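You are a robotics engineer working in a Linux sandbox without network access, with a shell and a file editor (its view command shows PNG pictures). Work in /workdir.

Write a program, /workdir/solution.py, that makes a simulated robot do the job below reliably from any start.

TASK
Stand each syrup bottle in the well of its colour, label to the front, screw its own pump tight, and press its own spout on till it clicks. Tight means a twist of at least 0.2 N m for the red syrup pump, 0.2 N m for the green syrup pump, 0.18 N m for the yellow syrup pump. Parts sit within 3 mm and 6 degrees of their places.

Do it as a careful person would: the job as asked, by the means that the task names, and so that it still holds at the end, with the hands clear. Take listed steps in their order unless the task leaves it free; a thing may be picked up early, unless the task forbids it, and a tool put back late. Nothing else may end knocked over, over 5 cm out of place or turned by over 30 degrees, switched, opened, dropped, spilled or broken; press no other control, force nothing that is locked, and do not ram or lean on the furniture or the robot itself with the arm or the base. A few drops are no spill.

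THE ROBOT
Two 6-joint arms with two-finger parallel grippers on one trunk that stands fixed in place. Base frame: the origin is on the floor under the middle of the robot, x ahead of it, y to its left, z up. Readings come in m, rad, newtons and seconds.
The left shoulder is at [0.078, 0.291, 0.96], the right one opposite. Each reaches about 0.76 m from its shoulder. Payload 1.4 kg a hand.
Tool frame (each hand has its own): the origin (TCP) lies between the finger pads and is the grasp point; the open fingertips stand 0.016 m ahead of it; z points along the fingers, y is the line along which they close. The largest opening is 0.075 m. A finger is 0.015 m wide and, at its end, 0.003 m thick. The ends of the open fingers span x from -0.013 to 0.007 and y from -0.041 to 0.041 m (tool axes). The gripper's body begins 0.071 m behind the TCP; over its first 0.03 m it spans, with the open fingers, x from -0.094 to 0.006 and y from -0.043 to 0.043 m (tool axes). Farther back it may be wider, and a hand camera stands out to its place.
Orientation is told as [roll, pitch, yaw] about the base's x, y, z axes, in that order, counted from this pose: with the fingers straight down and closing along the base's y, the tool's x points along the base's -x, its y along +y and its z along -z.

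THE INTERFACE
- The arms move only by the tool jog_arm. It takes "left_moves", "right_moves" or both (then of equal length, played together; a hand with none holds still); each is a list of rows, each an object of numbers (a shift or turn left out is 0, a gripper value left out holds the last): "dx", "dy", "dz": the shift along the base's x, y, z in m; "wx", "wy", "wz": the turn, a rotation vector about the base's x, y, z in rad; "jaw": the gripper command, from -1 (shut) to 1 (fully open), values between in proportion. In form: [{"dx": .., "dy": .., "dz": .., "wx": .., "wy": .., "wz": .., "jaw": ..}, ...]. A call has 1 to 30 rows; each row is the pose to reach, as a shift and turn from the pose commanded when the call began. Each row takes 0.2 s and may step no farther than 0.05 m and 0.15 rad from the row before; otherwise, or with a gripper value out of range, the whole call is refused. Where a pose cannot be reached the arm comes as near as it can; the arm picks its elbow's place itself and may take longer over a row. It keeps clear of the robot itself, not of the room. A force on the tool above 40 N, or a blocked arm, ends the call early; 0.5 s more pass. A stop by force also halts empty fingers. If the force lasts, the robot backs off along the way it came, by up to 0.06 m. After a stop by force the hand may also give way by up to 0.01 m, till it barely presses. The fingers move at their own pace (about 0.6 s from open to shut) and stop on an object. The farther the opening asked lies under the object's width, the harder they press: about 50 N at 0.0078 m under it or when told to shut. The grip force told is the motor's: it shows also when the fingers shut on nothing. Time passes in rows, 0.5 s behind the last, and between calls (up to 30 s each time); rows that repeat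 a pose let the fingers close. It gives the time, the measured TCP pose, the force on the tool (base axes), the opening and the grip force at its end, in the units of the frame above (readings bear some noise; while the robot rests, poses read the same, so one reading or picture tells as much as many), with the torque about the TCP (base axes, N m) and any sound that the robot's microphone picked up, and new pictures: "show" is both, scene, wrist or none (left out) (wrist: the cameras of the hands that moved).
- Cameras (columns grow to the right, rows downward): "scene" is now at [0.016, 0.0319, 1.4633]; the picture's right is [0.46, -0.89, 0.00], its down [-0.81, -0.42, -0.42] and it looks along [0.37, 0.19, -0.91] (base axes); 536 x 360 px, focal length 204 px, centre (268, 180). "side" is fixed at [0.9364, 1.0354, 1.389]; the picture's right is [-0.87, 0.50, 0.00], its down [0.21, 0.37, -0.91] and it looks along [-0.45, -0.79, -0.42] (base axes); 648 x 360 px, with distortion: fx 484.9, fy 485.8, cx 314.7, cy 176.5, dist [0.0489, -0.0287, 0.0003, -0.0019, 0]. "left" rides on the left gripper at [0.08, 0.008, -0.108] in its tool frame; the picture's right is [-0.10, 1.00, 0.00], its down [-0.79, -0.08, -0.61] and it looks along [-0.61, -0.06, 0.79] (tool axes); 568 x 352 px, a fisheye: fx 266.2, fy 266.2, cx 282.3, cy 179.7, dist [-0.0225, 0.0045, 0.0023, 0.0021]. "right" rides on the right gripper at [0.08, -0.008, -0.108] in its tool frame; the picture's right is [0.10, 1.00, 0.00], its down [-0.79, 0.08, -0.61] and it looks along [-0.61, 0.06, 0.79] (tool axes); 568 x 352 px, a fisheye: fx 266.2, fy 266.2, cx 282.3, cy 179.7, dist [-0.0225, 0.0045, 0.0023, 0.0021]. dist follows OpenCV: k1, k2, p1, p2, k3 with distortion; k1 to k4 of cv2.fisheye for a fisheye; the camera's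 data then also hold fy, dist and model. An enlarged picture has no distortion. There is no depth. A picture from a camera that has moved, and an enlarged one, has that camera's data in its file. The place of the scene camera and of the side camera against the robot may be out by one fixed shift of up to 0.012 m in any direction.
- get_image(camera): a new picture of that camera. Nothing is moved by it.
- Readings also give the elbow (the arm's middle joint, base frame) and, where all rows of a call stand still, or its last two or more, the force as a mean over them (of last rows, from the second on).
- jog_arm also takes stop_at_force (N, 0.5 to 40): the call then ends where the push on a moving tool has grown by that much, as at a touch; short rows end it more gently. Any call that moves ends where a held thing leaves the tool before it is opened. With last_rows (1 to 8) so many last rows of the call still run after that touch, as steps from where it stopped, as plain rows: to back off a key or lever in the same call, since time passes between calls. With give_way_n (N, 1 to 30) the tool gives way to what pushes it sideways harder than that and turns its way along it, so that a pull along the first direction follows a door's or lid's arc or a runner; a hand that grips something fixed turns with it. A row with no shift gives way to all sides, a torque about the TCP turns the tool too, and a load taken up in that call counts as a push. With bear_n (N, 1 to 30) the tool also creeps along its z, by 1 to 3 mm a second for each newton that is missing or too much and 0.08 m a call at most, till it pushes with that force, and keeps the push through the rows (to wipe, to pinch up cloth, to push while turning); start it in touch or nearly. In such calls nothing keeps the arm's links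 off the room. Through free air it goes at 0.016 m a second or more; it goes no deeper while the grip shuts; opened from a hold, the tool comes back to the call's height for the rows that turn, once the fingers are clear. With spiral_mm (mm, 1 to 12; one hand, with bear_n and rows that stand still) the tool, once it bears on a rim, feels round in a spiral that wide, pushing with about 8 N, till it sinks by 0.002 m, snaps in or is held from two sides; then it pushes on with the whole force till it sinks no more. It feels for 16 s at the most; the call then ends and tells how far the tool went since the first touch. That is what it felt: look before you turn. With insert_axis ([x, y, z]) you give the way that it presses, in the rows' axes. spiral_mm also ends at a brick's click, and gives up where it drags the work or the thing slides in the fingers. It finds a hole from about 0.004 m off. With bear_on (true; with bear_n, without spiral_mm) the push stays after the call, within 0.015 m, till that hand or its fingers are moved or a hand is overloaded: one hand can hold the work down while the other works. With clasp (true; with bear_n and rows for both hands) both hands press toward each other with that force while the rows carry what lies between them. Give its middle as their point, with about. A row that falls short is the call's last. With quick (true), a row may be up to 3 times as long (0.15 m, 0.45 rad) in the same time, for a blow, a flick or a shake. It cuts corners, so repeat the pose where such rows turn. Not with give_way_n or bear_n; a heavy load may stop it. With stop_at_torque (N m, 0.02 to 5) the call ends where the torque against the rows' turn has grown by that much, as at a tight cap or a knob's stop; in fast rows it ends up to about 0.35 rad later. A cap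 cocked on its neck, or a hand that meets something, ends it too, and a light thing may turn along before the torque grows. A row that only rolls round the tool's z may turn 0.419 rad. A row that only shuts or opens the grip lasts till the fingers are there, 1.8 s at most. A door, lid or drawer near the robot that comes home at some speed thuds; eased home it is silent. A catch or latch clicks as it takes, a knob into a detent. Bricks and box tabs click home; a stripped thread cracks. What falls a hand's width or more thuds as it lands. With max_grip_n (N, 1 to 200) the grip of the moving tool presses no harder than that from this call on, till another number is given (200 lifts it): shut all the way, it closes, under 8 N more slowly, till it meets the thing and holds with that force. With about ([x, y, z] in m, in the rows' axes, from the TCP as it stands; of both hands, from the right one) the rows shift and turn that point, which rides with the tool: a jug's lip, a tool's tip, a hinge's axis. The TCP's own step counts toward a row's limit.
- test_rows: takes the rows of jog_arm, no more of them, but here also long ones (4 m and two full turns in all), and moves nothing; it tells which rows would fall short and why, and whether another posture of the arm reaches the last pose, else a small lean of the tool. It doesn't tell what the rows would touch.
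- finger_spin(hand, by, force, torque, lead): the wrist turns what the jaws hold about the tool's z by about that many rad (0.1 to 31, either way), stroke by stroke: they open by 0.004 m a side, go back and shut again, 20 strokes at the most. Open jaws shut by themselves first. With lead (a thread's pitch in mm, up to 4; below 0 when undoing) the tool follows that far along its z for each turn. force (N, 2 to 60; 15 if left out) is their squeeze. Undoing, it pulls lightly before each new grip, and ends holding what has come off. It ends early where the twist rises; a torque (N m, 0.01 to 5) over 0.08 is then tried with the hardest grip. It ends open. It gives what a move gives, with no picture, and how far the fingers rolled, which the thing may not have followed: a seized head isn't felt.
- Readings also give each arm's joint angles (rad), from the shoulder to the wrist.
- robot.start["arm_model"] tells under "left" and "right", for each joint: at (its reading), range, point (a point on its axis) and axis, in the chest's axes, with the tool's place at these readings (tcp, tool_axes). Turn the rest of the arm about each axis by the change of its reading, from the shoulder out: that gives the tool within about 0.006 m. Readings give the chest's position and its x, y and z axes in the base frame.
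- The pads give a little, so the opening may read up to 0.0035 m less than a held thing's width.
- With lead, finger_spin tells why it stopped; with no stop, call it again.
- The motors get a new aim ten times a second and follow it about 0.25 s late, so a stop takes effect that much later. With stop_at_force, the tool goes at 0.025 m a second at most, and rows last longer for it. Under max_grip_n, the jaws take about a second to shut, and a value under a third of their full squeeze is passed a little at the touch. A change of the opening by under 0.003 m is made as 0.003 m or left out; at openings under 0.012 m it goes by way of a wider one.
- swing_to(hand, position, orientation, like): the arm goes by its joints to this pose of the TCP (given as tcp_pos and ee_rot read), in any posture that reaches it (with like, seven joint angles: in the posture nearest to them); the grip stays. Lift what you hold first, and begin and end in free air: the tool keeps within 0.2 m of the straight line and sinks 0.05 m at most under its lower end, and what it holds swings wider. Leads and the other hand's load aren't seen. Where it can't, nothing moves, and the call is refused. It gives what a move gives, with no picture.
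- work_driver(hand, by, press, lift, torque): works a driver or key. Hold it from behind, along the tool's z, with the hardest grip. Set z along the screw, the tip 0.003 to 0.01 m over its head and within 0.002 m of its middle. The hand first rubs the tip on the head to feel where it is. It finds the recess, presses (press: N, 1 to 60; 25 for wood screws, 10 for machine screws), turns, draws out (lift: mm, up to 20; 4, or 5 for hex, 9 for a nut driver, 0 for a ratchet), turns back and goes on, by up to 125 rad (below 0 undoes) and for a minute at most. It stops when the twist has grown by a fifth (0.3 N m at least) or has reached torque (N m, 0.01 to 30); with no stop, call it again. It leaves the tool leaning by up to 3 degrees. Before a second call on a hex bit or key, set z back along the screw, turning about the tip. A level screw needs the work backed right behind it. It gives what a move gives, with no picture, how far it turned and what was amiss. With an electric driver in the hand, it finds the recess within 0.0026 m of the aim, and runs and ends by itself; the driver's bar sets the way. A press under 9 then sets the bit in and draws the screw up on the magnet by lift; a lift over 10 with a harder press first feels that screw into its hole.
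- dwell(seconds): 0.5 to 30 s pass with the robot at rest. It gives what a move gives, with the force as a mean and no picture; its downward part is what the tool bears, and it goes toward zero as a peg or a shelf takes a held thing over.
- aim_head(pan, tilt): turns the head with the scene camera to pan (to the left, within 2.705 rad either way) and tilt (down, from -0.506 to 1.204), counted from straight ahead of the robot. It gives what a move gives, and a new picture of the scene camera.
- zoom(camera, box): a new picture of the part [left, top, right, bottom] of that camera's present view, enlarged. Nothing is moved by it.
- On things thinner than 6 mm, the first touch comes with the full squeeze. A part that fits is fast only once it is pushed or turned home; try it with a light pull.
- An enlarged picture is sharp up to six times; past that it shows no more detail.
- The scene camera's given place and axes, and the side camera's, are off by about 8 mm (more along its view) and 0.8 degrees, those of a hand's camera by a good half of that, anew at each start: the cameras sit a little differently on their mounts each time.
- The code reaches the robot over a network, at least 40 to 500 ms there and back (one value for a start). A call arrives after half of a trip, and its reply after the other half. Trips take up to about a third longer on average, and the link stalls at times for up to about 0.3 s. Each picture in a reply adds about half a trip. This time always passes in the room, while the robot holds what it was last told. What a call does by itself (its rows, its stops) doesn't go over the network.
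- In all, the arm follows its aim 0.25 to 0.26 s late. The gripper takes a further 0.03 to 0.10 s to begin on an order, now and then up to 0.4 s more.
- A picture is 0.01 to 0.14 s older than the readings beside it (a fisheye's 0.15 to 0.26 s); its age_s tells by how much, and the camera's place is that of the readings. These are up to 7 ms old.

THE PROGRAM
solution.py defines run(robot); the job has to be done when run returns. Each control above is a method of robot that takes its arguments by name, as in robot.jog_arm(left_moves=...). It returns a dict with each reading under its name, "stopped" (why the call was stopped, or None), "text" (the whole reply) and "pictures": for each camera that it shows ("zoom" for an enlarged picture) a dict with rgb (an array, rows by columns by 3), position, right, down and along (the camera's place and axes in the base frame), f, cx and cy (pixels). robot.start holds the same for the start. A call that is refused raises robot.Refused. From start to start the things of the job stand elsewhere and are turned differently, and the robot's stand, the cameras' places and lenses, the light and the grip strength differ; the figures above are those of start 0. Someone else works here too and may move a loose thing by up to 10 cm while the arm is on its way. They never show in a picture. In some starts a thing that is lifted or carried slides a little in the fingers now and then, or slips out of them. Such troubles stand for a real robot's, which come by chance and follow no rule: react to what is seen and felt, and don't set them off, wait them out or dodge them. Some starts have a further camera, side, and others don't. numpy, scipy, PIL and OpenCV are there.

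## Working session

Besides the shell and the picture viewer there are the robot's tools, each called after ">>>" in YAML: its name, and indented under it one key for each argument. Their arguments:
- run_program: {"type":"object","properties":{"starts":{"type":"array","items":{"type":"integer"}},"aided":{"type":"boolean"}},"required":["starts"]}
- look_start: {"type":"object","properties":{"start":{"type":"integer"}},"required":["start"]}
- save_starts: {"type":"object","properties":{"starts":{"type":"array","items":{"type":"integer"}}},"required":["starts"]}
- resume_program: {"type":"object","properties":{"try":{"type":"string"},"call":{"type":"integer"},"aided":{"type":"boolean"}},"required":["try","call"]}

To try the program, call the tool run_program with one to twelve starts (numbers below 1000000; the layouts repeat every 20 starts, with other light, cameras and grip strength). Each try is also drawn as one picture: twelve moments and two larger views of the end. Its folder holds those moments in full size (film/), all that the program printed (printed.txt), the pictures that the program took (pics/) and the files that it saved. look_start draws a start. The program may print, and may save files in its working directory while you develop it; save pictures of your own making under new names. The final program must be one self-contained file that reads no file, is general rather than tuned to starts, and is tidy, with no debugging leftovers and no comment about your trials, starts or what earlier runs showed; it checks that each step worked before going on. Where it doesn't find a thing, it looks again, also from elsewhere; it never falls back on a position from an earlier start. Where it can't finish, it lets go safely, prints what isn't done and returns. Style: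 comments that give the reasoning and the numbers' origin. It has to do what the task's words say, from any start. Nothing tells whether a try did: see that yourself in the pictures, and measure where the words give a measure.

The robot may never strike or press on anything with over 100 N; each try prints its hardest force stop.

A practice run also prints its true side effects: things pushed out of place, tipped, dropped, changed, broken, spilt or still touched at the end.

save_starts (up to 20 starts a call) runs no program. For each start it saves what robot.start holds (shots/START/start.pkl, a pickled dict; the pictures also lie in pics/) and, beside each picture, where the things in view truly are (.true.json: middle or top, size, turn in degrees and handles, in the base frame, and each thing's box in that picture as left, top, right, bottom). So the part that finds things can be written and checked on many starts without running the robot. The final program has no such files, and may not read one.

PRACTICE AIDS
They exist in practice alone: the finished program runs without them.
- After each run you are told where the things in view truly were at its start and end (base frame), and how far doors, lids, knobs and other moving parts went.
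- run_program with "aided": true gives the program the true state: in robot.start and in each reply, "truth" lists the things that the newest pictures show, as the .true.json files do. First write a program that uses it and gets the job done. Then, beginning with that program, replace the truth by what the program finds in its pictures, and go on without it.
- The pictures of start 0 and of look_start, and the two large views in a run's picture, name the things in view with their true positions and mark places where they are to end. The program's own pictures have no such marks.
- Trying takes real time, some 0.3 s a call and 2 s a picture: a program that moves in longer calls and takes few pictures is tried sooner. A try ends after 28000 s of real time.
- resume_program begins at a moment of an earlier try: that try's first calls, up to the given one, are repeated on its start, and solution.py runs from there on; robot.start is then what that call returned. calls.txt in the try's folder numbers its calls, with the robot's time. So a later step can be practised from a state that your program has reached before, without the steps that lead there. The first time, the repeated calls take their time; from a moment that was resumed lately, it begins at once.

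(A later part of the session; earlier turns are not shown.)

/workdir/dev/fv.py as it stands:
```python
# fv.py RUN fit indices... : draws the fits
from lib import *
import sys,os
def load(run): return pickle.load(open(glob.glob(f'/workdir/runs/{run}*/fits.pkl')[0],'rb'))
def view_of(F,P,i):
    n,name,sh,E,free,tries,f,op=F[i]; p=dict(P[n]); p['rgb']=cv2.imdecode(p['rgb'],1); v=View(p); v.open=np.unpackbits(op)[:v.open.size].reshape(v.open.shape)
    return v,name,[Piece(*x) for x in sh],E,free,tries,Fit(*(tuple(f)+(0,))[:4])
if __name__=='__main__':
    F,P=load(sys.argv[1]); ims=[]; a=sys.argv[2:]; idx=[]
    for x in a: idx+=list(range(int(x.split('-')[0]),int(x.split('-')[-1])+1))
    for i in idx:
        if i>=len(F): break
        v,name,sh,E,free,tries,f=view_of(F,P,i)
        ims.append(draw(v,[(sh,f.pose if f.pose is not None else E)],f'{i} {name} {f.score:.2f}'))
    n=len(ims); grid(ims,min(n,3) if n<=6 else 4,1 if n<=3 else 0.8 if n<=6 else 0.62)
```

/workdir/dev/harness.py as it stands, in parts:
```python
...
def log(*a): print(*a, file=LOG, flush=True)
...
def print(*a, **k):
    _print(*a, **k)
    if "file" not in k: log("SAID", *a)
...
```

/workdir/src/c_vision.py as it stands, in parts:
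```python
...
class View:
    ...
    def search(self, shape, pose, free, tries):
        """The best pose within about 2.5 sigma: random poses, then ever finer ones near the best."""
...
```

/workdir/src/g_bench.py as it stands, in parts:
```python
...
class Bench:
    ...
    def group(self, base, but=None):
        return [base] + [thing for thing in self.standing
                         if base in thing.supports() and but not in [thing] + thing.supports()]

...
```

```bash
cd /workdir; L=runs/033_start43/log.txt; n=$(grep -n "STEP take #296" $L | cut -d: -f1); sed -n "$((n-48)),$((n))p" $L | grep -v "^  fit" | sed 's/ at \[[^]]*\]//' | cut -c1-170; n=$(grep -n "STEP take #648" $L | cut -d: -f1); sed -n "$((n-32)),$((n))p" $L | grep -v "^  fit" | sed 's/ at \[[^]]*\]//' | cut -c1-170; cat runs/033_start43/printed.txt | tail -5
```

```text
SEEN the red pump [ -0.42  -0.54 106.44] yaw -135.0
  #255 t522 l n3 to [0. 0. 0.] [0. 0. 0.] {'max_grip_n': 45} w32.7 F [-0.8, 1.0, 0.6] T [0.0, 0.06, -0.05]  
  #256 t529 l n29 to [ 2.27  5.79 -1.54] [  4.03  -1.69 -79.86] {'stop_at_torque': 0.25} w32.7 F [-0.7, 0.6, -0.1] T [-0.02, -0.02, 0.05]  
  #257 t530 l n3 to [0. 0. 0.] [0. 0. 0.]  w48.9 F [-0.7, -0.1, -0.5] T [0.0, -0.04, 0.01]  
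  #258 t534 l n16 to [-2.6  -5.76  1.5 ] [-4.    1.99 79.88]  w48.9 F [0.6, -0.2, 0.2] T [-0.02, -0.03, -0.02]  
SEEN the red pump [ -0.53  -0.56 105.69] yaw -135.0
  #261 t538 l n3 to [0. 0. 0.] [0. 0. 0.] {'max_grip_n': 45} w32.4 F [1.2, -1.1, 2.9] T [-0.06, 0.01, -0.04]  
  #262 t543 l n28 to [ 1.65  6.07 -2.56] [  4.09  -1.85 -79.81] {'stop_at_torque': 0.25} w32.4 F [0.6, -0.2, 0.5] T [-0.02, 0.05, 0.03] stopped in row 19 (left hand): the
  #263 t544 l n4 to [-1.69 -0.85 -1.83] [ 0.18  0.97 -1.52]  w32.4 F [-2.1, 1.8, 0.7] T [-0.05, -0.15, 0.1]  
  #264 t546 l n4 to [0.09 0.1  0.  ] [ 0.07 -0.03 -1.5 ]  w32.4 F [-3.0, 0.4, -1.0] T [-0.06, -0.09, 0.3]  
  #265 t547 l n4 to [0.09 0.09 0.  ] [ 0.07 -0.03 -1.5 ]  w32.4 F [-0.7, -0.8, -0.4] T [-0.01, -0.14, 0.32]  
  #266 t548 l n4 to [0.09 0.09 0.  ] [ 0.07 -0.03 -1.5 ]  w32.4 F [-3.2, 0.1, 0.8] T [-0.09, -0.16, 0.33]  
  #267 t550 l n4 to [0.09 0.09 0.  ] [ 0.07 -0.03 -1.5 ]  w32.4 F [-2.7, -0.5, 0.5] T [-0.06, -0.18, 0.36]  
  #268 t552 l n4 to [0.1  0.09 0.  ] [ 0.07 -0.03 -1.5 ]  w32.4 F [-0.3, -0.1, 1.2] T [0.04, -0.05, 0.36]  
  #269 t553 l n4 to [0.1  0.08 0.  ] [ 0.07 -0.03 -1.5 ]  w32.4 F [-1.3, 1.0, 0.0] T [-0.04, -0.03, 0.36]  
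  #270 t554 l n4 to [0.1  0.08 0.  ] [ 0.07 -0.03 -1.5 ]  w32.4 F [-2.5, 0.1, 0.0] T [-0.04, -0.08, 0.36]  
  #271 t556 l n4 to [0.1  0.08 0.  ] [ 0.07 -0.03 -1.5 ]  w32.4 F [-2.4, -0.4, -0.3] T [-0.02, -0.06, 0.36]  
  #272 t558 l n4 to [0.1  0.08 0.  ] [ 0.07 -0.03 -1.5 ]  w32.4 F [-2.6, 0.5, 0.8] T [0.02, -0.08, 0.36]  
  #273 t559 l n4 to [0.11 0.07 0.  ] [ 0.07 -0.03 -1.5 ]  w32.4 F [-2.2, -0.3, -0.5] T [0.0, -0.09, 0.38]  
  #274 t560 l n3 to [0. 0. 0.] [0. 0. 0.]  w49.5 F [-2.8, 1.0, -0.9] T [0.01, -0.05, -0.03]  
  #275 t564 l n15 to [-2.   -5.42  1.5 ] [-3.54  1.61 71.87]  w49.5 F [-1.8, 1.2, 0.4] T [-0.03, -0.05, -0.02]  
SEEN the red pump [ -0.55  -0.66 105.18] yaw -135.0
  #278 t567 l n5 to [ 0.24  0.85 -0.62] [0. 0. 0.]  w49.5 F [-1.4, 0.7, -0.2] T [0.0, 0.05, -0.01]  
  #279 t569 l n5 to [-0.64 -0.23 -1.05] [0. 0. 0.]  w49.5 F [0.8, 0.0, 1.2] T [-0.01, -0.02, -0.01]  
  #280 t571 l n3 to [0. 0. 0.] [0. 0. 0.] {'max_grip_n': 45} w32.7 F [-1.8, 0.7, 1.3] T [-0.03, 0.0, 0.0]  
  #281 t572 l n29 to [ 3.    5.96 -1.06] [  4.29  -1.35 -80.02] {'stop_at_torque': 0.25} w32.7 F [-2.4, 2.4, -0.4] T [0.04, -0.04, 0.01] stopped in row 3 (left hand): the
  #282 t573 l n4 to [-0.87 -1.01 -2.9 ] [ 0.82  0.47 -1.47]  w32.7 F [-1.4, 0.0, 2.3] T [-0.01, 0.01, 0.04]  
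  #283 t575 l n4 to [-0.03  0.13  0.  ] [ 0.07 -0.02 -1.5 ]  w32.7 F [-1.3, -1.0, 6.7] T [-0.11, 0.06, 0.22]  
  #284 t576 l n4 to [-0.02  0.13  0.  ] [ 0.07 -0.02 -1.5 ]  w32.7 F [-0.7, -0.4, 6.8] T [-0.12, 0.02, 0.41]  
  #285 t578 l n4 to [-0.02  0.13  0.  ] [ 0.07 -0.02 -1.5 ]  w32.7 F [-1.2, -0.9, 6.0] T [-0.08, 0.03, 0.69]  
  #286 t580 l n3 to [0. 0. 0.] [0. 0. 0.]  w48.6 F [0.8, -0.9, 0.0] T [0.0, 0.02, 0.04]  
  #287 t581 l n5 to [ 0.13 -0.6   1.5 ] [-0.34  0.1   7.17]  w48.6 F [-0.6, -0.7, 0.7] T [-0.01, 0.0, -0.04]  
SEEN the red pump [ -0.51  -0.63 105.12] yaw -135.0
  #290 t584 l n5 to [-0.01  1.41 -0.17] [0. 0. 0.]  w48.6 F [-0.3, 0.4, 0.4] T [-0.02, 0.01, -0.01]  
  #291 t585 l n3 to [0. 0. 0.] [0. 0. 0.]  w48.6 F [0.0, 0.0, 0.6] T [-0.03, 0.01, -0.02]  
  #292 t588 l n9 to [-50.11 -13.39  72.5 ] [0.05 0.23 0.12]  w48.6 F [0.6, 1.1, -1.0] T [-0.04, 0.01, -0.03]  
  #293 t592 l n17 to [-256.82  428.19   64.72] [-10.45  17.66  23.06]  w48.6 F [-0.9, -0.5, -1.2] T [0.04, 0.0, -0.02]  
STEP take #296 the green pump [ 410.17 -238.62  833.  ] right az -3 tilt 35
  #621 t1262 r n16 to [ 2.66 -3.34  1.5 ] [-0.09 -4.17 79.89]  w48.6 F [-2.7, -0.7, 0.3] T [0.0, -0.01, 0.01]  
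SEEN the yellow pump [ -0.31   0.21 105.64] yaw -90.0
  #624 t1265 r n3 to [0. 0. 0.] [0. 0. 0.] {'max_grip_n': 45} w32.7 F [-1.9, -0.1, -0.1] T [0.01, -0.06, 0.0]  
  #625 t1271 r n29 to [-2.55  3.32 -1.83] [  0.03   4.07 -79.97] {'stop_at_torque': 0.25} w32.7 F [0.5, 0.5, 1.2] T [-0.02, -0.03, 0.0] stopped in row 22 (right hand): th
  #626 t1272 r n4 to [ 1.05  1.46 -0.76] [ 0.61 -0.89 -1.53]  w32.7 F [-0.2, 0.8, 5.0] T [-0.19, 0.09, 0.04]  
  #627 t1274 r n4 to [-0.02  0.08  0.  ] [ 0.    0.08 -1.5 ]  w32.7 F [0.8, -0.7, 2.9] T [-0.16, 0.15, 0.16]  
  #628 t1276 r n4 to [-0.02  0.09  0.  ] [ 0.    0.08 -1.5 ]  w32.7 F [-2.1, -1.5, 0.7] T [-0.12, 0.05, 0.35]  
  #629 t1277 r n4 to [-0.02  0.09  0.  ] [ 0.    0.08 -1.5 ]  w32.7 F [-1.1, -1.5, 1.5] T [-0.13, 0.16, 0.32]  
  #630 t1278 r n4 to [-0.01  0.09  0.  ] [ 0.    0.08 -1.5 ]  w32.7 F [-0.3, -0.3, -0.1] T [-0.05, 0.04, 0.34]  
  #631 t1280 r n4 to [-0.01  0.09  0.  ] [ 0.    0.08 -1.5 ]  w32.7 F [-1.2, -1.8, 2.0] T [-0.15, 0.13, 0.36]  
  #632 t1281 r n4 to [-0.01  0.09  0.  ] [ 0.    0.08 -1.5 ]  w32.7 F [0.0, -0.3, 4.3] T [-0.11, 0.03, 0.37]  
  #633 t1283 r n4 to [-0.01  0.09  0.  ] [ 0.    0.08 -1.5 ]  w32.7 F [-1.2, -0.9, 1.8] T [-0.16, 0.07, 0.35]  
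  #634 t1284 r n4 to [-0.    0.09  0.  ] [ 0.    0.08 -1.5 ]  w32.7 F [-1.1, -1.6, 0.9] T [-0.08, 0.08, 0.34]  
  #635 t1286 r n4 to [-0.    0.09  0.  ] [ 0.    0.08 -1.5 ]  w32.7 F [0.0, -2.4, 0.0] T [0.01, -0.04, 0.52]  
  #636 t1287 r n4 to [-0.    0.09  0.  ] [ 0.    0.08 -1.5 ]  w32.7 F [-1.6, -2.2, 0.7] T [0.0, 0.0, 0.77]  
  #637 t1289 r n3 to [0. 0. 0.] [0. 0. 0.]  w48.9 F [0.0, -0.4, 0.2] T [0.04, 0.04, -0.01]  
  #638 t1293 r n16 to [ 2.66 -3.3   1.5 ] [-0.14 -3.99 79.1 ]  w48.9 F [-1.9, 0.8, -0.5] T [-0.02, 0.02, -0.05]  
SEEN the yellow pump [ -0.36   0.38 104.94] yaw -90.0
  #641 t1296 r n5 to [-1.88 -0.2  -0.02] [0. 0. 0.]  w48.9 F [0.5, 0.5, 0.5] T [-0.03, 0.0, -0.01]  
  #642 t1298 r n5 to [1.15 0.19 0.67] [0. 0. 0.]  w48.9 F [-0.6, -0.7, -0.6] T [-0.01, -0.06, -0.01]  
  #643 t1299 r n3 to [0. 0. 0.] [0. 0. 0.]  w48.9 F [-1.1, -0.6, -1.3] T [-0.03, -0.03, -0.06]  
  #644 t1301 r n9 to [ -8.42 -38.89  80.03] [ 0.2  -0.11  0.13]  w48.9 F [0.3, 0.0, -0.6] T [-0.01, -0.02, -0.04]  
  #645 t1306 r n21 to [-175.71 -432.24   54.75] [  -4.83   17.05 -117.53]  w48.9 F [-0.5, 1.0, -0.2] T [0.0, -0.04, 0.03]  
STEP take #648 the red spout [ 428.45 -156.73  734.  ] left az -23 tilt 40
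All three bottles are done.
```

>>> run_program:
  starts: [40,54,48,59]
  aided: true

```text
start 40: the program ran to its end; ended at 1659 s after 892 calls; force stops 0; side effects: none; picture: runs/034_start40/film.png
truly, at the start (base frame, m): syrup stand middle [0.437, 0.131, 0.749], turned -140.0 degrees; red syrup bottle middle [0.436, 0.424, 0.794], turned -83.0 degrees; green syrup bottle middle [0.531, 0.356, 0.794], turned -83.0 degrees; yellow syrup bottle middle [0.363, 0.334, 0.794], turned -83.0 degrees; red syrup pump middle [0.532, -0.193, 0.807], turned -90.0 degrees; red pump spout middle [0.36, -0.108, 0.745], turned -90.0 degrees; green syrup pump middle [0.362, -0.192, 0.807], turned -90.0 degrees; green pump spout middle [0.473, -0.108, 0.745], turned 173.0 degrees; yellow syrup pump middle [0.447, -0.192, 0.807], turned -90.0 degrees; yellow pump spout middle [0.53, -0.109, 0.745], turned -90.0 degrees; syrup bottle tray middle [0.442, 0.384, 0.735], turned -83.0 degrees; syrup pump tray middle [0.448, -0.15, 0.781], turned -90.0 degrees
truly, at the end (base frame, m): syrup stand middle [0.437, 0.131, 0.749], turned -140.0 degrees; red syrup bottle middle [0.502, 0.185, 0.799], turned -140.0 degrees; green syrup bottle middle [0.437, 0.131, 0.799], turned -142.0 degrees; yellow syrup bottle middle [0.372, 0.076, 0.799], turned -141.0 degrees; red syrup pump middle [0.502, 0.185, 0.818], turned -94.0 degrees; red pump spout middle [0.493, 0.197, 0.889], turned -140.0 degrees; green syrup pump middle [0.437, 0.131, 0.818], turned -52.0 degrees; green pump spout middle [0.473, -0.107, 0.745], turned 173.0 degrees; yellow syrup pump middle [0.372, 0.076, 0.818], turned -51.0 degrees; yellow pump spout middle [0.362, 0.087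, 0.889], turned -140.0 degrees; syrup bottle tray middle [0.442, 0.384, 0.736], turned -83.0 degrees
the red pump has caught on the red bottle
the red pump has caught on the red bottle
the yellow pump has caught on the yellow bottle
the stand is not where it was
the green spout is not where it was
the green spout is not where it was
the green spout is not where it was
the green spout is not where it was
the green spout is not where it was
the green spout is not where it was
the green spout is not where it was
Not in place: the green spout

start 54: the program ran to its end; ended at 1905 s after 851 calls; force stops 0; side effects: none; picture: runs/034_start54/film.png
truly, at the start (base frame, m): syrup stand middle [0.497, 0.172, 0.749], turned -100.0 degrees; red syrup bottle middle [0.475, 0.461, 0.794], turned -175.0 degrees; green syrup bottle middle [0.549, 0.389, 0.794], turned -86.0 degrees; yellow syrup bottle middle [0.379, 0.378, 0.794], turned -86.0 degrees; red syrup pump middle [0.584, -0.123, 0.807], turned -87.0 degrees; red pump spout middle [0.407, -0.048, 0.745], turned -87.0 degrees; green syrup pump middle [0.414, -0.132, 0.807], turned -87.0 degrees; green pump spout middle [0.499, -0.049, 0.745], turned 72.0 degrees; yellow syrup pump middle [0.499, -0.127, 0.807], turned -87.0 degrees; yellow pump spout middle [0.577, -0.039, 0.745], turned -87.0 degrees; syrup bottle tray middle [0.462, 0.424, 0.735], turned -86.0 degrees
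truly, at the end (base frame, m): syrup stand middle [0.497, 0.172, 0.749], turned -100.0 degrees; red syrup bottle middle [0.475, 0.461, 0.794], turned -175.0 degrees; green syrup bottle middle [0.497, 0.172, 0.799], turned -101.0 degrees; yellow syrup bottle middle [0.482, 0.088, 0.799], turned -100.0 degrees; red syrup pump middle [0.584, -0.123, 0.807], turned -87.0 degrees; red pump spout middle [0.407, -0.049, 0.745], turned -87.0 degrees; green syrup pump middle [0.497, 0.172, 0.818], turned -55.0 degrees; green pump spout middle [0.483, 0.175, 0.889], turned -99.0 degrees; yellow syrup pump middle [0.482, 0.088, 0.818], turned -41.0 degrees; yellow pump spout middle [0.468, 0.091, 0.889], turned -100.0 degrees; syrup bottle tray middle [0.462, 0.424, 0.735], turned -86.0 degrees
the red bottle is not to be seen
the red bottle is not to be seen
the yellow bottle has caught on its well
the yellow bottle has caught on its well
the yellow bottle has caught on its well
the red bottle is not to be seen
the red bottle is not to be seen
the red bottle is not to be seen
the red bottle is not to be seen
the red bottle is not to be seen
Not in place: the red pump, the red bottle, the red spout

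start 48: the program ran to its end; ended at 1368 s after 714 calls; force stops 0; side effects: none; picture: runs/034_start48/film.png
truly, at the start (base frame, m): syrup stand middle [0.446, 0.067, 0.749], turned 26.0 degrees; red syrup bottle middle [0.495, 0.362, 0.794], turned -85.0 degrees; green syrup bottle middle [0.586, 0.29, 0.794], turned -85.0 degrees; yellow syrup bottle middle [0.417, 0.275, 0.794], turned -85.0 degrees; red syrup pump middle [0.567, -0.211, 0.807], turned -88.0 degrees; red pump spout middle [0.392, -0.133, 0.745], turned -88.0 degrees; green syrup pump middle [0.397, -0.217, 0.807], turned -88.0 degrees; green pump spout middle [0.477, -0.13, 0.745], turned -88.0 degrees; yellow syrup pump middle [0.482, -0.214, 0.807], turned -88.0 degrees; yellow pump spout middle [0.562, -0.127, 0.745], turned -88.0 degrees; syrup pump tray middle [0.481, -0.172, 0.781], turned -88.0 degrees; syrup bottle tray middle [0.498, 0.322, 0.735], turned -85.0 degrees
truly, at the end (base frame, m): syrup stand middle [0.446, 0.068, 0.749], turned 26.0 degrees; red syrup bottle middle [0.37, 0.03, 0.799], turned 25.0 degrees; green syrup bottle middle [0.445, 0.068, 0.799], turned 25.0 degrees; yellow syrup bottle middle [0.414, 0.28, 0.794], turned 0.0 degrees; red syrup pump middle [0.37, 0.03, 0.818], turned -50.0 degrees; red pump spout middle [0.376, 0.017, 0.889], turned 26.0 degrees; green syrup pump middle [0.445, 0.068, 0.818], turned -49.0 degrees; green pump spout middle [0.452, 0.055, 0.889], turned 27.0 degrees; yellow syrup pump middle [0.484, -0.214, 0.807], turned -88.0 degrees; yellow pump spout middle [0.563, -0.127, 0.745], turned -88.0 degrees; syrup bottle tray middle [0.498, 0.322, 0.735], turned -85.0 degrees
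the yellow bottle is not seen in the fingers
the yellow bottle is not seen in the fingers
the yellow bottle has caught on its well
the yellow bottle is not seen in the fingers
the yellow bottle is not seen in the fingers
the yellow bottle is not seen in the fingers
the green bottle has caught on its well
the green bottle is not seen in the fingers
the green bottle is not seen in the fingers
the green bottle has caught on its well
the yellow bottle has caught on its well
Not in place: the yellow pump, the yellow bottle, the yellow spout

start 59: the program ran to its end; ended at 1725 s after 866 calls; force stops 0; side effects: none; picture: runs/034_start59/film.png
truly, at the start (base frame, m): syrup stand middle [0.521, 0.067, 0.749], turned -139.0 degrees; red syrup bottle middle [0.481, 0.357, 0.794], turned -99.0 degrees; green syrup bottle middle [0.553, 0.265, 0.794], turned -99.0 degrees; yellow syrup bottle middle [0.385, 0.291, 0.794], turned -99.0 degrees; red syrup pump middle [0.576, -0.239, 0.807], turned -92.0 degrees; red pump spout middle [0.407, -0.148, 0.745], turned -92.0 degrees; green syrup pump middle [0.406, -0.232, 0.807], turned -92.0 degrees; green pump spout middle [0.492, -0.152, 0.745], turned -92.0 degrees; yellow syrup pump middle [0.491, -0.236, 0.807], turned -92.0 degrees; yellow pump spout middle [0.577, -0.155, 0.745], turned -92.0 degrees; syrup bottle tray middle [0.475, 0.318, 0.735], turned -99.0 degrees; syrup pump tray middle [0.493, -0.194, 0.781], turned -92.0 degrees
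truly, at the end (base frame, m): syrup stand middle [0.521, 0.067, 0.749], turned -139.0 degrees; red syrup bottle middle [0.586, 0.123, 0.799], turned -139.0 degrees; green syrup bottle middle [0.521, 0.067, 0.799], turned -140.0 degrees; yellow syrup bottle middle [0.457, 0.01, 0.799], turned -140.0 degrees; red syrup pump middle [0.524, -0.4, 0.745], turned -87.0 degrees; red pump spout middle [0.409, -0.149, 0.745], turned -92.0 degrees; green syrup pump middle [0.521, 0.067, 0.818], turned -52.0 degrees; green pump spout middle [0.511, 0.078, 0.889], turned -139.0 degrees; yellow syrup pump middle [0.457, 0.01, 0.818], turned -50.0 degrees; yellow pump spout middle [0.447, 0.021, 0.889], turned -138.0 degrees; syrup bottle tray middle [0.475, 0.318, 0.736], turned -99.0 degrees
the yellow bottle has caught on its well
the yellow bottle has caught on its well
the yellow bottle has caught on its well
the stand is not where it was
the yellow bottle has caught on its well
the stand is not where it was
the stand is not where it was
the stand is not where it was
the red pump has slipped out of the fingers
the red pump is not to be seen
the red pump is not to be seen
the red pump is not to be seen
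Not in place: the red pump, the red spout
```

```bash
cd /workdir; ls -la --time-style=full-iso runs/034_start*/log.txt runs/034_start*/film.png | awk '{print $7,$9}'; grep -E "STEP|SAID|Traceback" runs/034_start59/log.txt | cut -c1-130
```

```text
00:00:00.000000000 runs/034_start40/film.png
02:44:09.686240439 runs/034_start40/log.txt
00:00:00.000000000 runs/034_start48/film.png
02:39:17.644222477 runs/034_start48/log.txt
00:00:00.000000000 runs/034_start54/film.png
02:45:40.242841441 runs/034_start54/log.txt
00:00:00.000000000 runs/034_start59/film.png
02:44:30.472235671 runs/034_start59/log.txt
STEP take #19 the red bottle [463.34 352.26 734.  ] left az -9 tilt 30
STEP into_well #31 the red bottle to the stand [566.5  122.47 739.  ] left az -49 tilt 30
STEP take #53 the green bottle [534.02 261.82 734.  ] left az -9 tilt 30
STEP into_well #66 the green bottle to the stand [503.    66.09 739.  ] left az -49 tilt 33
STEP take #88 the yellow bottle [369.5  287.26 734.  ] left az -9 tilt 30
STEP into_well #101 the yellow bottle to the stand [439.33   9.8  739.  ] left az -48 tilt 31
SAID the yellow bottle has caught on its well
STEP into_well #119 the yellow bottle to the stand [439.29   9.78 739.  ] left az -48 tilt 31
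SAID the yellow bottle has caught on its well
STEP into_well #137 the yellow bottle to the stand [439.25   9.77 739.  ] left az -49 tilt 29
SAID the yellow bottle has caught on its well
STEP set_down #155 the yellow bottle to None [420. 175. 730.] left az -30 tilt 29
SAID the stand is not where it was
STEP into_well #161 the yellow bottle to the stand [439.19   9.8  739.  ] left az -48 tilt 29
SAID the yellow bottle has caught on its well
STEP into_well #179 the yellow bottle to the stand [439.29   9.78 739.  ] left az -49 tilt 29
STEP take #201 the red pump [ 559.21 -234.95  833.  ] right az 73 tilt 65
STEP into_hole #218 the red pump to the red bottle [566.72 122.4  853.  ] right az 11 tilt 67
SAID the stand is not where it was
STEP into_hole #224 the red pump to the red bottle [566.74 122.33 853.  ] right az 11 tilt 64
SAID the stand is not where it was
STEP into_hole #230 the red pump to the red bottle [566.76 122.34 853.  ] right az 11 tilt 64
SAID the stand is not where it was
STEP into_hole #236 the red pump to the rack [ 559.21 -234.95  833.  ] right az 57 tilt 64
SAID the red pump has slipped out of the fingers
STEP take #253 the green pump [ 389.39 -228.83  833.  ] right az -2 tilt 45
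STEP into_hole #268 the green pump to the green bottle [503.02  66.09 853.  ] right az 41 tilt 45
STEP tighten #311 the green pump
STEP take #462 the yellow pump [ 475.23 -231.86  833.  ] right az -2 tilt 35
STEP into_hole #479 the yellow pump to the yellow bottle [439.34   9.84 853.  ] right az 41 tilt 34
STEP tighten #523 the yellow pump
SAID the red pump is not to be seen
SAID the red pump is not to be seen
SAID the red pump is not to be seen
STEP take #703 the green spout [ 490.33 -150.13  734.  ] right az -2 tilt 30
STEP set_down #716 the green spout to None [370. 125. 730.] right az 31 tilt 29
STEP take #738 the green spout [377.85 124.16 730.  ] left az 49 tilt 30
STEP onto_stem #753 the green spout to the green pump [503.03  66.4  878.  ] left az -28 tilt 30
STEP take #793 the yellow spout [ 573.78 -152.72  734.  ] right az -1 tilt 30
STEP set_down #805 the yellow spout to None [370. 125. 730.] right az 31 tilt 30
STEP take #827 the yellow spout [376.44 121.68 730.  ] left az 30 tilt 30
STEP onto_stem #840 the yellow spout to the yellow pump [439.16  10.31 878.  ] left az -49 tilt 30
SAID Not in place: the red pump, the red spout
```

```bash
cd /workdir; cat > dev/seg.sh <<'E'
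#!/bin/bash
# seg.sh RUN from to : the log between two call numbers
python3 - "$@" <<'P'
import sys,re,glob
run,a,b=sys.argv[1],int(sys.argv[2]),int(sys.argv[3]); n=0
for l in open(glob.glob(f'/workdir/runs/{run}*/log.txt')[0]):
    m=re.search(r'#(\d+)',l)
    if m: n=int(m.group(1))
    if a<=n<=b and not (' track ' in l or ' seek ' in l):
        if len(sys.argv)<5: l=re.sub(r' at \[[^]]*\]','',l); l=re.sub(r' T \[[^]]*\]','',l)
        l=re.sub(r' +',' ',l.rstrip()); l=re.sub(r' \d\.\d\ds$','',l); print(l[:210])
P
E
chmod +x dev/seg.sh; dev/seg.sh 034_start59 88 136
```

```text
STEP take #88 the yellow bottle [369.5 287.26 734. ] left az -9 tilt 30
 #89 t174 l n15 to [ 99.7 -206.92 -108.91] [ 3.09 -12.87 -49.4 ] w64.4 F [-0.4, -0.2, 0.6]
 fit125 #90 first_look the yellow bottle f603 score 0.78 shown 1.00 m 0.67 d [-5.71 0.24 -1.06] [-0.32 -0.26 0.69]
 #91 t176 l n7 to [-3.84 2.54 -1.74] [-0.51 -1.01 1.15] w64.4 F [-1.0, 1.2, 0.1]
 fit126 #92 look the yellow bottle f668 score 0.77 shown 1.00 m 0.69 d [ 0.26 1.12 -0.08] [-0.06 0.01 0.38]
 #93 t179 l n7 to [ 24.71 -3.64 -38.44] [-0.23 -0.39 0.48] w64.4 F [-0.8, 0.3, 1.1]
 fit127 #94 look the yellow bottle f552 score 0.79 shown 1.00 m 0.62 d [ 0.68 -1.29 -0.39] [-0.13 -0.11 0.08]
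 #95 t182 l n8 to [ 22.68 -5.31 -38.92] [-0.09 -0.04 0.23] {'stop_at_force': 12} w64.4 F [-1.5, 0.6, 0.5]
 fit128 #96 look the yellow bottle f430 score 0.78 shown 1.00 m 0.57 d [0.12 0.73 0.14] [ 0.22 -0.02 -0.22]
 #97 t184 l n6 to [ 2.68 0.76 -0.49] [0. 0. 0.] w64.4 F [-1.4, -0.2, -0.8]
 #98 t186 l n5 to [-0.4 1.2 0.37] [0. 0. 0.] w64.4 F [-0.2, 0.0, 0.7]
 #99 t188 l n3 to [0. 0. 0.] [0. 0. 0.] {'max_grip_n': 45} w47.5 F [0.2, -0.7, 0.7]
 #100 t190 l n8 to [ 1.09 -1.47 45.04] [-0.01 -0.15 0.03] w47.5 F [0.3, 1.4, -1.7]
 fit129 #101 check_load the yellow bottle f440 score 1.00 shown 0.88 m 0.43 d [-0.15 0.27 -0.44] [ 1.07 1.02 -0.02]
STEP into_well #101 the yellow bottle to the stand [439.33 9.8 739. ] left az -48 tilt 31
 #102 t193 l n13 to [ -10.27 -185.32 62.92] [ 2.9 -11.81 -39.63] w47.5 F [-0.7, -0.8, -0.6]
 fit130 #103 check_load the yellow bottle f370 score 1.00 shown 0.88 m 0.54 d [-0.16 -0.02 0.15] [ 0.03 -0.09 -0.04]
 fit131 #103 first_look the stand f370 score 0.92 shown 0.71 m 0.86 d [5.79 3.32 0.69] [-0.22 -0.04 -0.89]
 #104 t198 l n17 to [ 73.86 -72.35 -39.13] [-0.16 0.19 -1.43] w47.5 F [-2.1, 0.7, 0.6]
 fit132 #105 check_load the yellow bottle f348 score 1.00 shown 0.88 m 0.56 d [-0.04 0.02 0.05] [ 0.01 -0.1 0.02]
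 fit133 #105 look the stand f348 score 0.86 shown 0.73 m 0.82 d [ 1.29 -2.23 0.6 ] [ 0.22 -0.05 0.09]
 #106 t204 l n19 to [ 14.25 -20.45 0.73] [-0.48 -0.68 0.16] w47.5 F [-1.4, 1.8, 0.3]
 #107 t206 l n10 to [ 0.61 0.88 -19.77] [-0. -0. 0.31] w47.5 F [-0.3, -0.2, 0.1]
 fit134 #108 check_load the yellow bottle f323 score 1.00 shown 0.88 m 0.57 d [ 0.04 -0.04 0.01] [-0.04 -0.02 -0.1 ]
 fit135 #108 look the stand f323 score 0.77 shown 0.56 m 0.78 d [-0.96 1.35 0.09] [ 0.01 -0.09 0.28]
OFF the yellow bottle [20.28 -2.29 46.8 ] [ -0.8 -12.97 -0.43] F [-0.3 -0.2 0.1]
 #109 t209 l n7 to [-8.65 1.77 -7.4 ] [ 0. -0.08 0.49] w47.5 F [1.4, -0.6, -1.3]
 fit136 #110 check_load the yellow bottle f344 score 1.00 shown 0.88 m 0.58 d [-0.13 -0.03 0.05] [-0.01 -0. -0.02]
 fit137 #110 look the stand f344 score 0.78 shown 0.61 m 0.79 d [ 1.16 -2.23 1.41] [ 0.08 -0.14 -0.25]
OFF the yellow bottle [11.93 2.95 34.52] [ -0.25 -12.68 0.01] F [ 1.4 -0.6 -1.3]
 #111 t214 l n17 to [-17.66 -1.47 -5.8 ] [-0.37 -0.36 -0.03] {'stop_at_force': 12} w47.5 F [2.1, -0.7, -2.0]
 #112 t218 l n20 to [10.39 -0.64 -7.68] [0.03 7. 0.03] {'stop_at_force': 12} w47.5 F [-1.8, 2.0, 3.1]
 #113 t221 l n17 to [13.44 -0.83 -8.87] [0.02 6. 0.03] {'stop_at_force': 12} w47.5 F [0.7, 1.1, 4.0] stopped in row 12 (left hand): the force on the tool changed by as much as was asked; the commanded pose now 
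 fit138 #114 check_load the yellow bottle f363 score 1.00 shown 0.84 m 0.81 d [ 0.15 0.03 -0.11] [-0.08 0.08 -0.04]
 fit139 #114 look the stand f363 score 0.78 shown 0.56 m 0.77 d [-0.28 -0.52 -0.59] [ 0.22 0.49 -0.2 ]
OFF the yellow bottle [ 6.48 -7.65 27.61] [-2.35 -3.45 0.65] F [0.7 1.1 4. ]
SAID the yellow bottle has caught on its well
 #115 t224 l n9 to [ 0.74 0.66 45.41] [ 0.04 -0.11 0.14] w47.5 F [0.4, -0.8, -1.2]
 #116 t228 l n15 to [-58.98 371.27 141.15] [ 0.63 3.4 47.63] w47.5 F [-1.7, -0.4, -0.6]
STEP into_well #119 the yellow bottle to the stand [439.29 9.78 739. ] left az -48 tilt 31
 #120 t233 l n17 to [ -7.93 -294.69 -110.54] [ 6.07 -11.66 -48.72] w47.5 F [-2.0, 0.8, -0.7]
 fit141 #121 check_load the yellow bottle f368 score 1.00 shown 0.88 m 0.59 d [-2.12 0.08 -3.2 ] [-0.12 -1.84 1.22]
 fit142 #121 first_look the stand f368 score 0.90 shown 0.77 m 0.83 d [-0.8 3.74 -0.87] [-0.34 -0.29 0.22]
 #122 t238 l n15 to [ 58.69 -55.69 -38.44] [-1.15 -0.43 0.03] w47.5 F [-1.5, 0.5, -0.5]
 fit143 #123 check_load the yellow bottle f347 score 1.00 shown 0.88 m 0.56 d [ 0.03 -0.07 0.06] [-0.49 -0.09 -0.52]
 fit144 #123 look the stand f347 score 0.83 shown 0.69 m 0.81 d [ 1.34 -2.96 0.63] [ 0.06 -0.01 -0. ]
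 #124 t243 l n19 to [ 14.2 -18.45 0.62] [-0.62 0.18 0.6 ] w47.5 F [-2.3, 0.5, -0.7]
 #125 t246 l n9 to [ -1.41 -0.98 -17.02] [ 2.02 1.49 -0.22] w47.5 F [0.2, 0.5, 0.1]
 fit145 #126 check_load the yellow bottle f320 score 1.00 shown 0.88 m 0.59 d [ 0.02 0. -0.02] [-0.2 -0.02 -0.12]
 fit146 #126 look the stand f320 score 0.78 shown 0.54 m 0.79 d [-0.24 -0.23 0.52] [ 0.13 0.01 -0.01]
OFF the yellow bottle [23.67 -3.53 48.29] [ -1.62 -13.48 0.21] F [0.2 0.5 0.1]
 #127 t248 l n8 to [-10.85 1.43 -8.2 ] [0.64 0.29 0.02] w47.5 F [0.7, -0.8, -0.5]
 fit147 #128 check_load the yellow bottle f348 score 1.00 shown 0.87 m 0.58 d [ 0.03 -0.05 -0.07] [ 0.06 0.08 -0.09]
 fit148 #128 look the stand f348 score 0.80 shown 0.60 m 0.80 d [0.1 0.46 1.31] [ 0.1 -0.14 -0.02]
OFF the yellow bottle [ 8.1 2.02 33.61] [ 0.07 -12.08 -0.28] F [ 0.7 -0.8 -0.5]
 #129 t253 l n15 to [-14.94 0.35 -5.52] [-0.61 -0.78 0.22] {'stop_at_force': 12} w47.5 F [2.6, -1.9, -1.8]
 #130 t258 l n20 to [10.83 -0.67 -7.79] [ 0.02 7. -0.03] {'stop_at_force': 12} w47.5 F [-3.1, 2.9, 6.2]
 #131 t260 l n17 to [13.8 -0.85 -9. ] [ 0.02 6. -0.02] {'stop_at_force': 12} w47.5 F [0.7, 0.4, 6.3] stopped in row 12 (left hand): the force on the tool changed by as much as was asked; the commanded pose now 
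 fit149 #132 check_load the yellow bottle f363 score 1.00 shown 0.84 m 0.81 d [-0.02 -0.01 0.01] [-0.12 0.04 -0.15]
 fit150 #132 look the stand f363 score 0.80 shown 0.57 m 0.79 d [-0.15 -0.85 -0.23] [ 0.25 0.49 -0.18]
OFF the yellow bottle [ 5.15 -5.68 27.52] [-2. -2.88 0.14] F [0.7 0.4 6.3]
SAID the yellow bottle has caught on its well
 #133 t264 l n9 to [ 0.85 0.05 45.4 ] [ 0.01 -0.12 0.14] w47.5 F [0.5, 0.5, -0.4]
 #134 t267 l n15 to [-59.46 372.05 138.52] [ 0.16 3.12 48.47] w47.5 F [-1.6, -0.4, -1.0]
```

```bash
cd /workdir; dev/seg.sh 034_start59 107 114 x | grep -v fit | cut -c1-170; dev/seg.sh 034_start59 187 196 x | grep -v fit | cut -c1-170; cd dev; python3 fv.py 034_start59 137 139 150
```

```text
 #107 t206 l n10 to [ 0.61 0.88 -19.77] [-0. -0. 0.31] at [461.7 14.1 860.8] w47.5 F [-0.3, -0.2, 0.1] T [0.02, 0.01, 0.0]
OFF the yellow bottle [20.28 -2.29 46.8 ] [ -0.8 -12.97 -0.43] F [-0.3 -0.2 0.1]
 #109 t209 l n7 to [-8.65 1.77 -7.4 ] [ 0. -0.08 0.49] at [452.5 16.6 849.6] w47.5 F [1.4, -0.6, -1.3] T [-0.01, 0.03, -0.02]
OFF the yellow bottle [11.93 2.95 34.52] [ -0.25 -12.68 0.01] F [ 1.4 -0.6 -1.3]
 #111 t214 l n17 to [-17.66 -1.47 -5.8 ] [-0.37 -0.36 -0.03] {'stop_at_force': 12} at [437.5 15.2 845.2] w47.5 F [2.1, -0.7, -2.0] T [-0.02, -0.04, 0.01]
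 #112 t218 l n20 to [10.39 -0.64 -7.68] [0.03 7. 0.03] {'stop_at_force': 12} at [451.3 12.3 843.3] w47.5 F [-1.8, 2.0, 3.1] T [-0.02, 0.03, -0.04]
 #113 t221 l n17 to [13.44 -0.83 -8.87] [0.02 6. 0.03] {'stop_at_force': 12} at [458.7 8.5 844.1] w47.5 F [0.7, 1.1, 4.0] T [-0.05, 0.09, -0.02] stopped in row 12 (left h
OFF the yellow bottle [ 6.48 -7.65 27.61] [-2.35 -3.45 0.65] F [0.7 1.1 4. ]
SAID the yellow bottle has caught on its well
 #187 t379 l n7 to [ 0.76 7.87 -6.81] [-0.05 -0.95 0.29] at [455.5 18.4 852.4] w47.5 F [2.1, -1.2, -1.1] T [0.0, 0.04, 0.02]
OFF the yellow bottle [ -7.49 -12.26 34.01] [-12.48 1.63 0.38] F [ 2.1 -1.2 -1.1]
 #189 t384 l n18 to [ 2.51 18.79 -8.54] [-0.23 -0.32 -0.1 ] {'stop_at_force': 12} at [461.1 33.8 845.3] w47.5 F [1.2, -1.8, -1.0] T [-0.08, 0.01, 0.02]
 #190 t388 l n20 to [ -0.67 -10.82 -7.83] [7. 0.13 0.11] {'stop_at_force': 12} at [460.6 23.3 839. ] w47.5 F [-1.5, 1.4, -0.4] T [-0.07, 0.01, -0.01]
 #191 t392 l n17 to [ -0.86 -13.79 -9.04] [6. 0.11 0.09] {'stop_at_force': 12} at [459.3 12. 828.9] w47.5 F [-1.7, 2.0, -0.1] T [0.03, 0.01, -0.01]
 #192 t395 l n14 to [ 0. 0. -15.] [-0. 0. -0.] {'stop_at_force': 12} at [459.2 12.5 822. ] w47.5 F [-0.5, 0.3, 4.3] T [0.08, -0.02, 0.05] stopped in row 11 (left hand): t
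OFF the yellow bottle [-0.46 0.64 0.63] [-0.09 0.68 0.91] F [-0.5 0.3 4.3]
 #194 t397 l n3 to [0. 0. 0.] [0. 0. 0.] at [459.9 12.1 821.6] w64.4 F [-1.4, 1.1, -0.5] T [0.01, 0.01, -0.03]
 #195 t400 l n9 to [-27.92 32.11 78.49] [ 0.09 -0.24 0.06] at [433.9 41.5 897.4] w64.4 F [1.8, -1.1, 0.8] T [-0.02, 0.03, -0.01]
```

View /workdir/tmp/a.png

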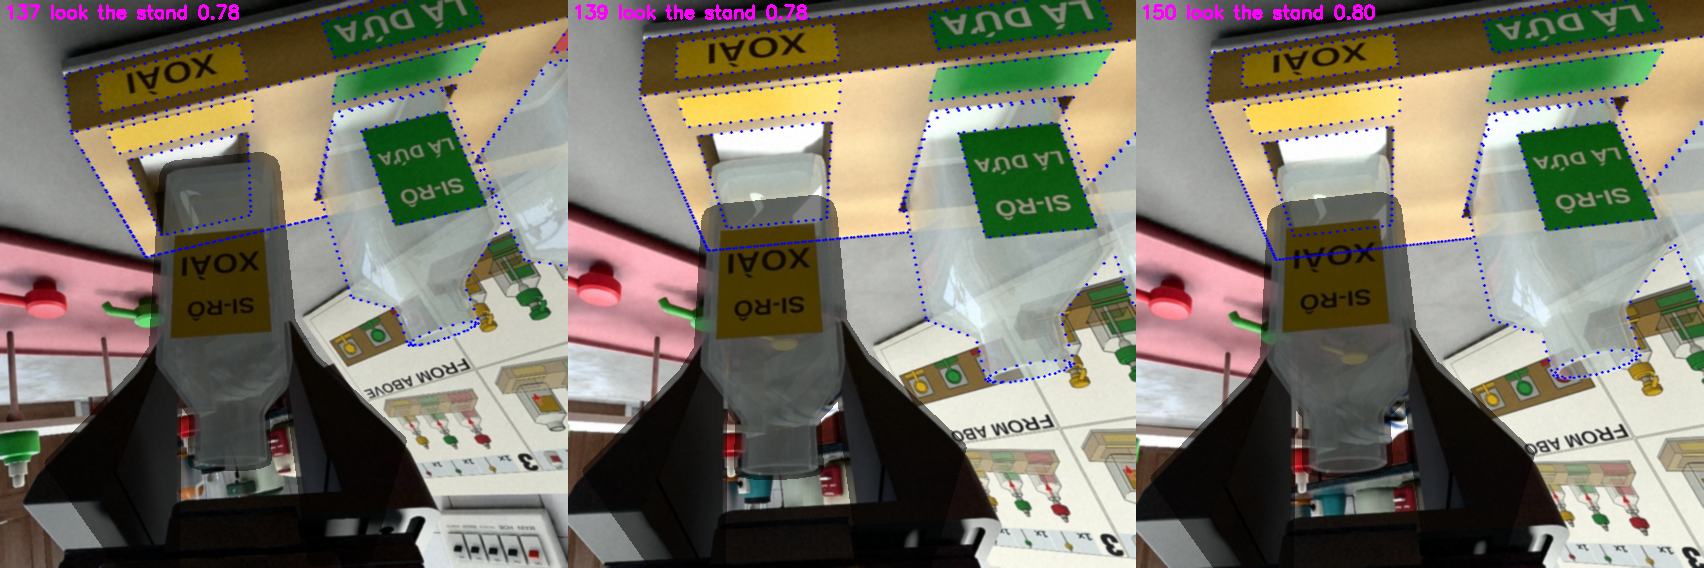

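```bash
cd /workdir; for r in 034_start54 034_start48; do echo $r; grep -E "STEP|SAID|OFF" runs/$r/log.txt | grep -E "bottle" | sed 's/ F \[.*//; s/  */ /g; s/the //g' | cut -c1-110 | head -70; done
```

```text
034_start54
SAID red bottle is not to be seen
SAID red bottle is not to be seen
STEP take #73 green bottle [553.43 398.37 734. ] left az 3 tilt 20
STEP into_well #85 green bottle to stand [497.23 178.26 739. ] left az -9 tilt 21
OFF green bottle [17.64 10.83 49.71] [ 7.25 -11.24 0.14]
OFF green bottle [ 8.81 8.83 37.9 ] [ 7.64 -10.34 -0.35]
OFF green bottle [-0.36 -0.18 0.82] [1.08 0.38 0.56]
STEP take #118 yellow bottle [380.98 387.72 734. ] left az 3 tilt 30
STEP into_well #129 yellow bottle to stand [482.72 94.52 739. ] left az -11 tilt 31
OFF yellow bottle [ 10.59 -13.62 44.98] [-10.37 -7.06 0.87]
OFF yellow bottle [ 2.56 -8.12 33.79] [-9.97 -6.72 0.18]
OFF yellow bottle [10.44 -1.76 27.69] [-2.11 -4.25 -0.14]
SAID yellow bottle has caught on its well
STEP into_well #146 yellow bottle to stand [482.73 94.5 739. ] left az -11 tilt 31
OFF yellow bottle [ 12.24 -15.08 47.6 ] [-10.68 -7.54 0.91]
OFF yellow bottle [ 3.16 -9.32 34.12] [-10.27 -6.83 -0.21]
OFF yellow bottle [ 9.29 -2.74 27.75] [-1.99 -3.86 -0.34]
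SAID yellow bottle has caught on its well
STEP into_well #163 yellow bottle to stand [482.74 94.5 739. ] left az -11 tilt 32
OFF yellow bottle [ 10.96 -17.76 48.54] [-10.67 -7.01 0.66]
OFF yellow bottle [ 4.61 -7.4 34.34] [-10.56 -6.85 0.19]
OFF yellow bottle [ 8.86 -1.37 27.83] [-1.64 -3.27 0.14]
SAID yellow bottle has caught on its well
STEP set_down #180 yellow bottle to None [395. 75. 730.] left az -1 tilt 32
SAID red bottle is not to be seen
SAID red bottle is not to be seen
STEP take #233 yellow bottle [393.07 73.86 730. ] left az 1 tilt 30
STEP into_well #248 yellow bottle to stand [482.79 94.47 739. ] left az -9 tilt 31
OFF yellow bottle [16.05 11.43 46.67] [ 7.53 -10.54 0.48]
OFF yellow bottle [10.22 9.01 38.14] [ 7.5 -10.35 -0.27]
OFF yellow bottle [-1.81 0.14 0.89] [ 0.88 0.25 -0.59]
SAID red bottle is not to be seen
SAID red bottle is not to be seen
SAID red bottle is not to be seen
STEP into_hole #341 green pump to green bottle [497.23 178.26 853. ] left az -10 tilt 40
STEP into_hole #530 yellow pump to yellow bottle [482.68 94.61 853. ] right az 50 tilt 45
SAID Not in place: red pump, red bottle, red spout
034_start48
STEP take #19 yellow bottle [417.39 262.32 734. ] left az -86 tilt 30
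STEP into_well #31 yellow bottle to stand [522.37 93.38 739. ] left az 25 tilt 38
SAID yellow bottle is not seen in fingers
STEP into_well #39 yellow bottle to stand [522.38 93.34 739. ] left az 27 tilt 30
SAID yellow bottle is not seen in fingers
STEP into_well #45 yellow bottle to stand [522.35 93.34 739. ] left az 27 tilt 30
OFF yellow bottle [ 5.57 19.85 37.97] [11.49 -3.4 0.04]
OFF yellow bottle [ 6.96 6.85 42.02] [11.29 -4.21 -0.71]
OFF yellow bottle [ 1.05 0.33 35.17] [ 4.03 -7.09 0.68]
SAID yellow bottle has caught on its well
STEP set_down #63 yellow bottle to None [420. 150. 730.] left az -60 tilt 30
SAID yellow bottle is not seen in fingers
STEP into_well #69 yellow bottle to stand [521.97 93.98 739. ] left az 25 tilt 30
SAID yellow bottle is not seen in fingers
STEP into_well #75 yellow bottle to stand [521.97 94.02 739. ] left az 25 tilt 30
SAID yellow bottle is not seen in fingers
STEP set_down #81 yellow bottle to None [420. 150. 730.] left az -60 tilt 30
STEP take #91 green bottle [585.08 275.36 734. ] left az 4 tilt 30
STEP set_down #104 green bottle to None [420. 275. 734.] left az 30 tilt 31
STEP take #115 green bottle [423.35 278.89 734. ] left az -58 tilt 30
STEP into_well #126 green bottle to stand [445.43 57.02 739. ] left az 27 tilt 30
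OFF green bottle [ 7. 20.56 43.24] [13.05 -5.47 0.12]
OFF green bottle [ 8.11 13.35 39.95] [12.75 -4.23 0.32]
OFF green bottle [11.96 5.91 -3.37] [ 5.55 -9.72 -1.58]
SAID green bottle has caught on its well
STEP into_well #144 green bottle to stand [445.43 57.02 739. ] left az 28 tilt 23
OFF green bottle [13.12 20.2 47.12] [12.36 -4.71 -0.27]
SAID green bottle is not seen in fingers
STEP into_well #156 green bottle to stand [445.44 57.02 739. ] left az 29 tilt 21
SAID green bottle is not seen in fingers
STEP set_down #164 green bottle to None [345. 125. 730.] left az 33 tilt 19
STEP take #175 red bottle [494.49 347.23 734. ] left az -86 tilt 20
STEP into_well #188 red bottle to stand [368.91 20.05 739. ] left az 26 tilt 20
OFF red bottle [ 7.8 19.68 45.92] [11.92 -3.8 0.83]
OFF red bottle [ 3.22 12.72 37.97] [12.52 -3.87 -0.15]
OFF red bottle [1.54 1.21 0.39] [ 0.91 -0.41 -0.08]
STEP take #209 green bottle [338.14 114.21 730. ] left az 32 tilt 20
STEP into_well #221 green bottle to stand [445.64 56.98 739. ] left az 25 tilt 20
OFF green bottle [19.18 -3.86 44.98] [ -3.91 -11.9 0.05]
OFF green bottle [ 8.46 -0.32 32.43] [ -3.16 -10.44 -0.84]
OFF green bottle [ 0.83 -3.88 27.43] [-0.88 -2.63 -0.12]
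SAID green bottle has caught on its well
STEP into_well #238 green bottle to stand [445.65 56.97 739. ] left az 26 tilt 21
OFF green bottle [10.81 18.36 45.31] [12.2 -5.31 0.5 ]
OFF green bottle [ 5.84 13.89 39.23] [12.71 -4.05 -0.08]
OFF green bottle [ 0.04 1.04 -0.05] [ 1.07 0.2 -0.56]
STEP take #259 yellow bottle [415.87 155.2 730. ] left az -60 tilt 20
STEP into_well #270 yellow bottle to stand [522.17 94.06 739. ] left az 26 tilt 20
OFF yellow bottle [18.62 -5.87 46.09] [ -5.33 -11.54 0.59]
OFF yellow bottle [ 8.58 -1.77 30.2 ] [-3.24 -9.81 -0.08]
OFF yellow bottle [2.86 1.84 2.54] [ 1.15 -0.95 -0.02]
SAID yellow bottle has caught on its well
STEP set_down #284 yellow bottle to None [420. 275. 734.] left az -0 tilt 20
STEP into_hole #309 green pump to green bottle [445.69 56.95 853. ] right az 41 tilt 34
STEP into_hole #480 red pump to red bottle [369.3 19.86 853. ] right az 41 tilt 34
SAID Not in place: yellow pump, yellow bottle, yellow spout
```

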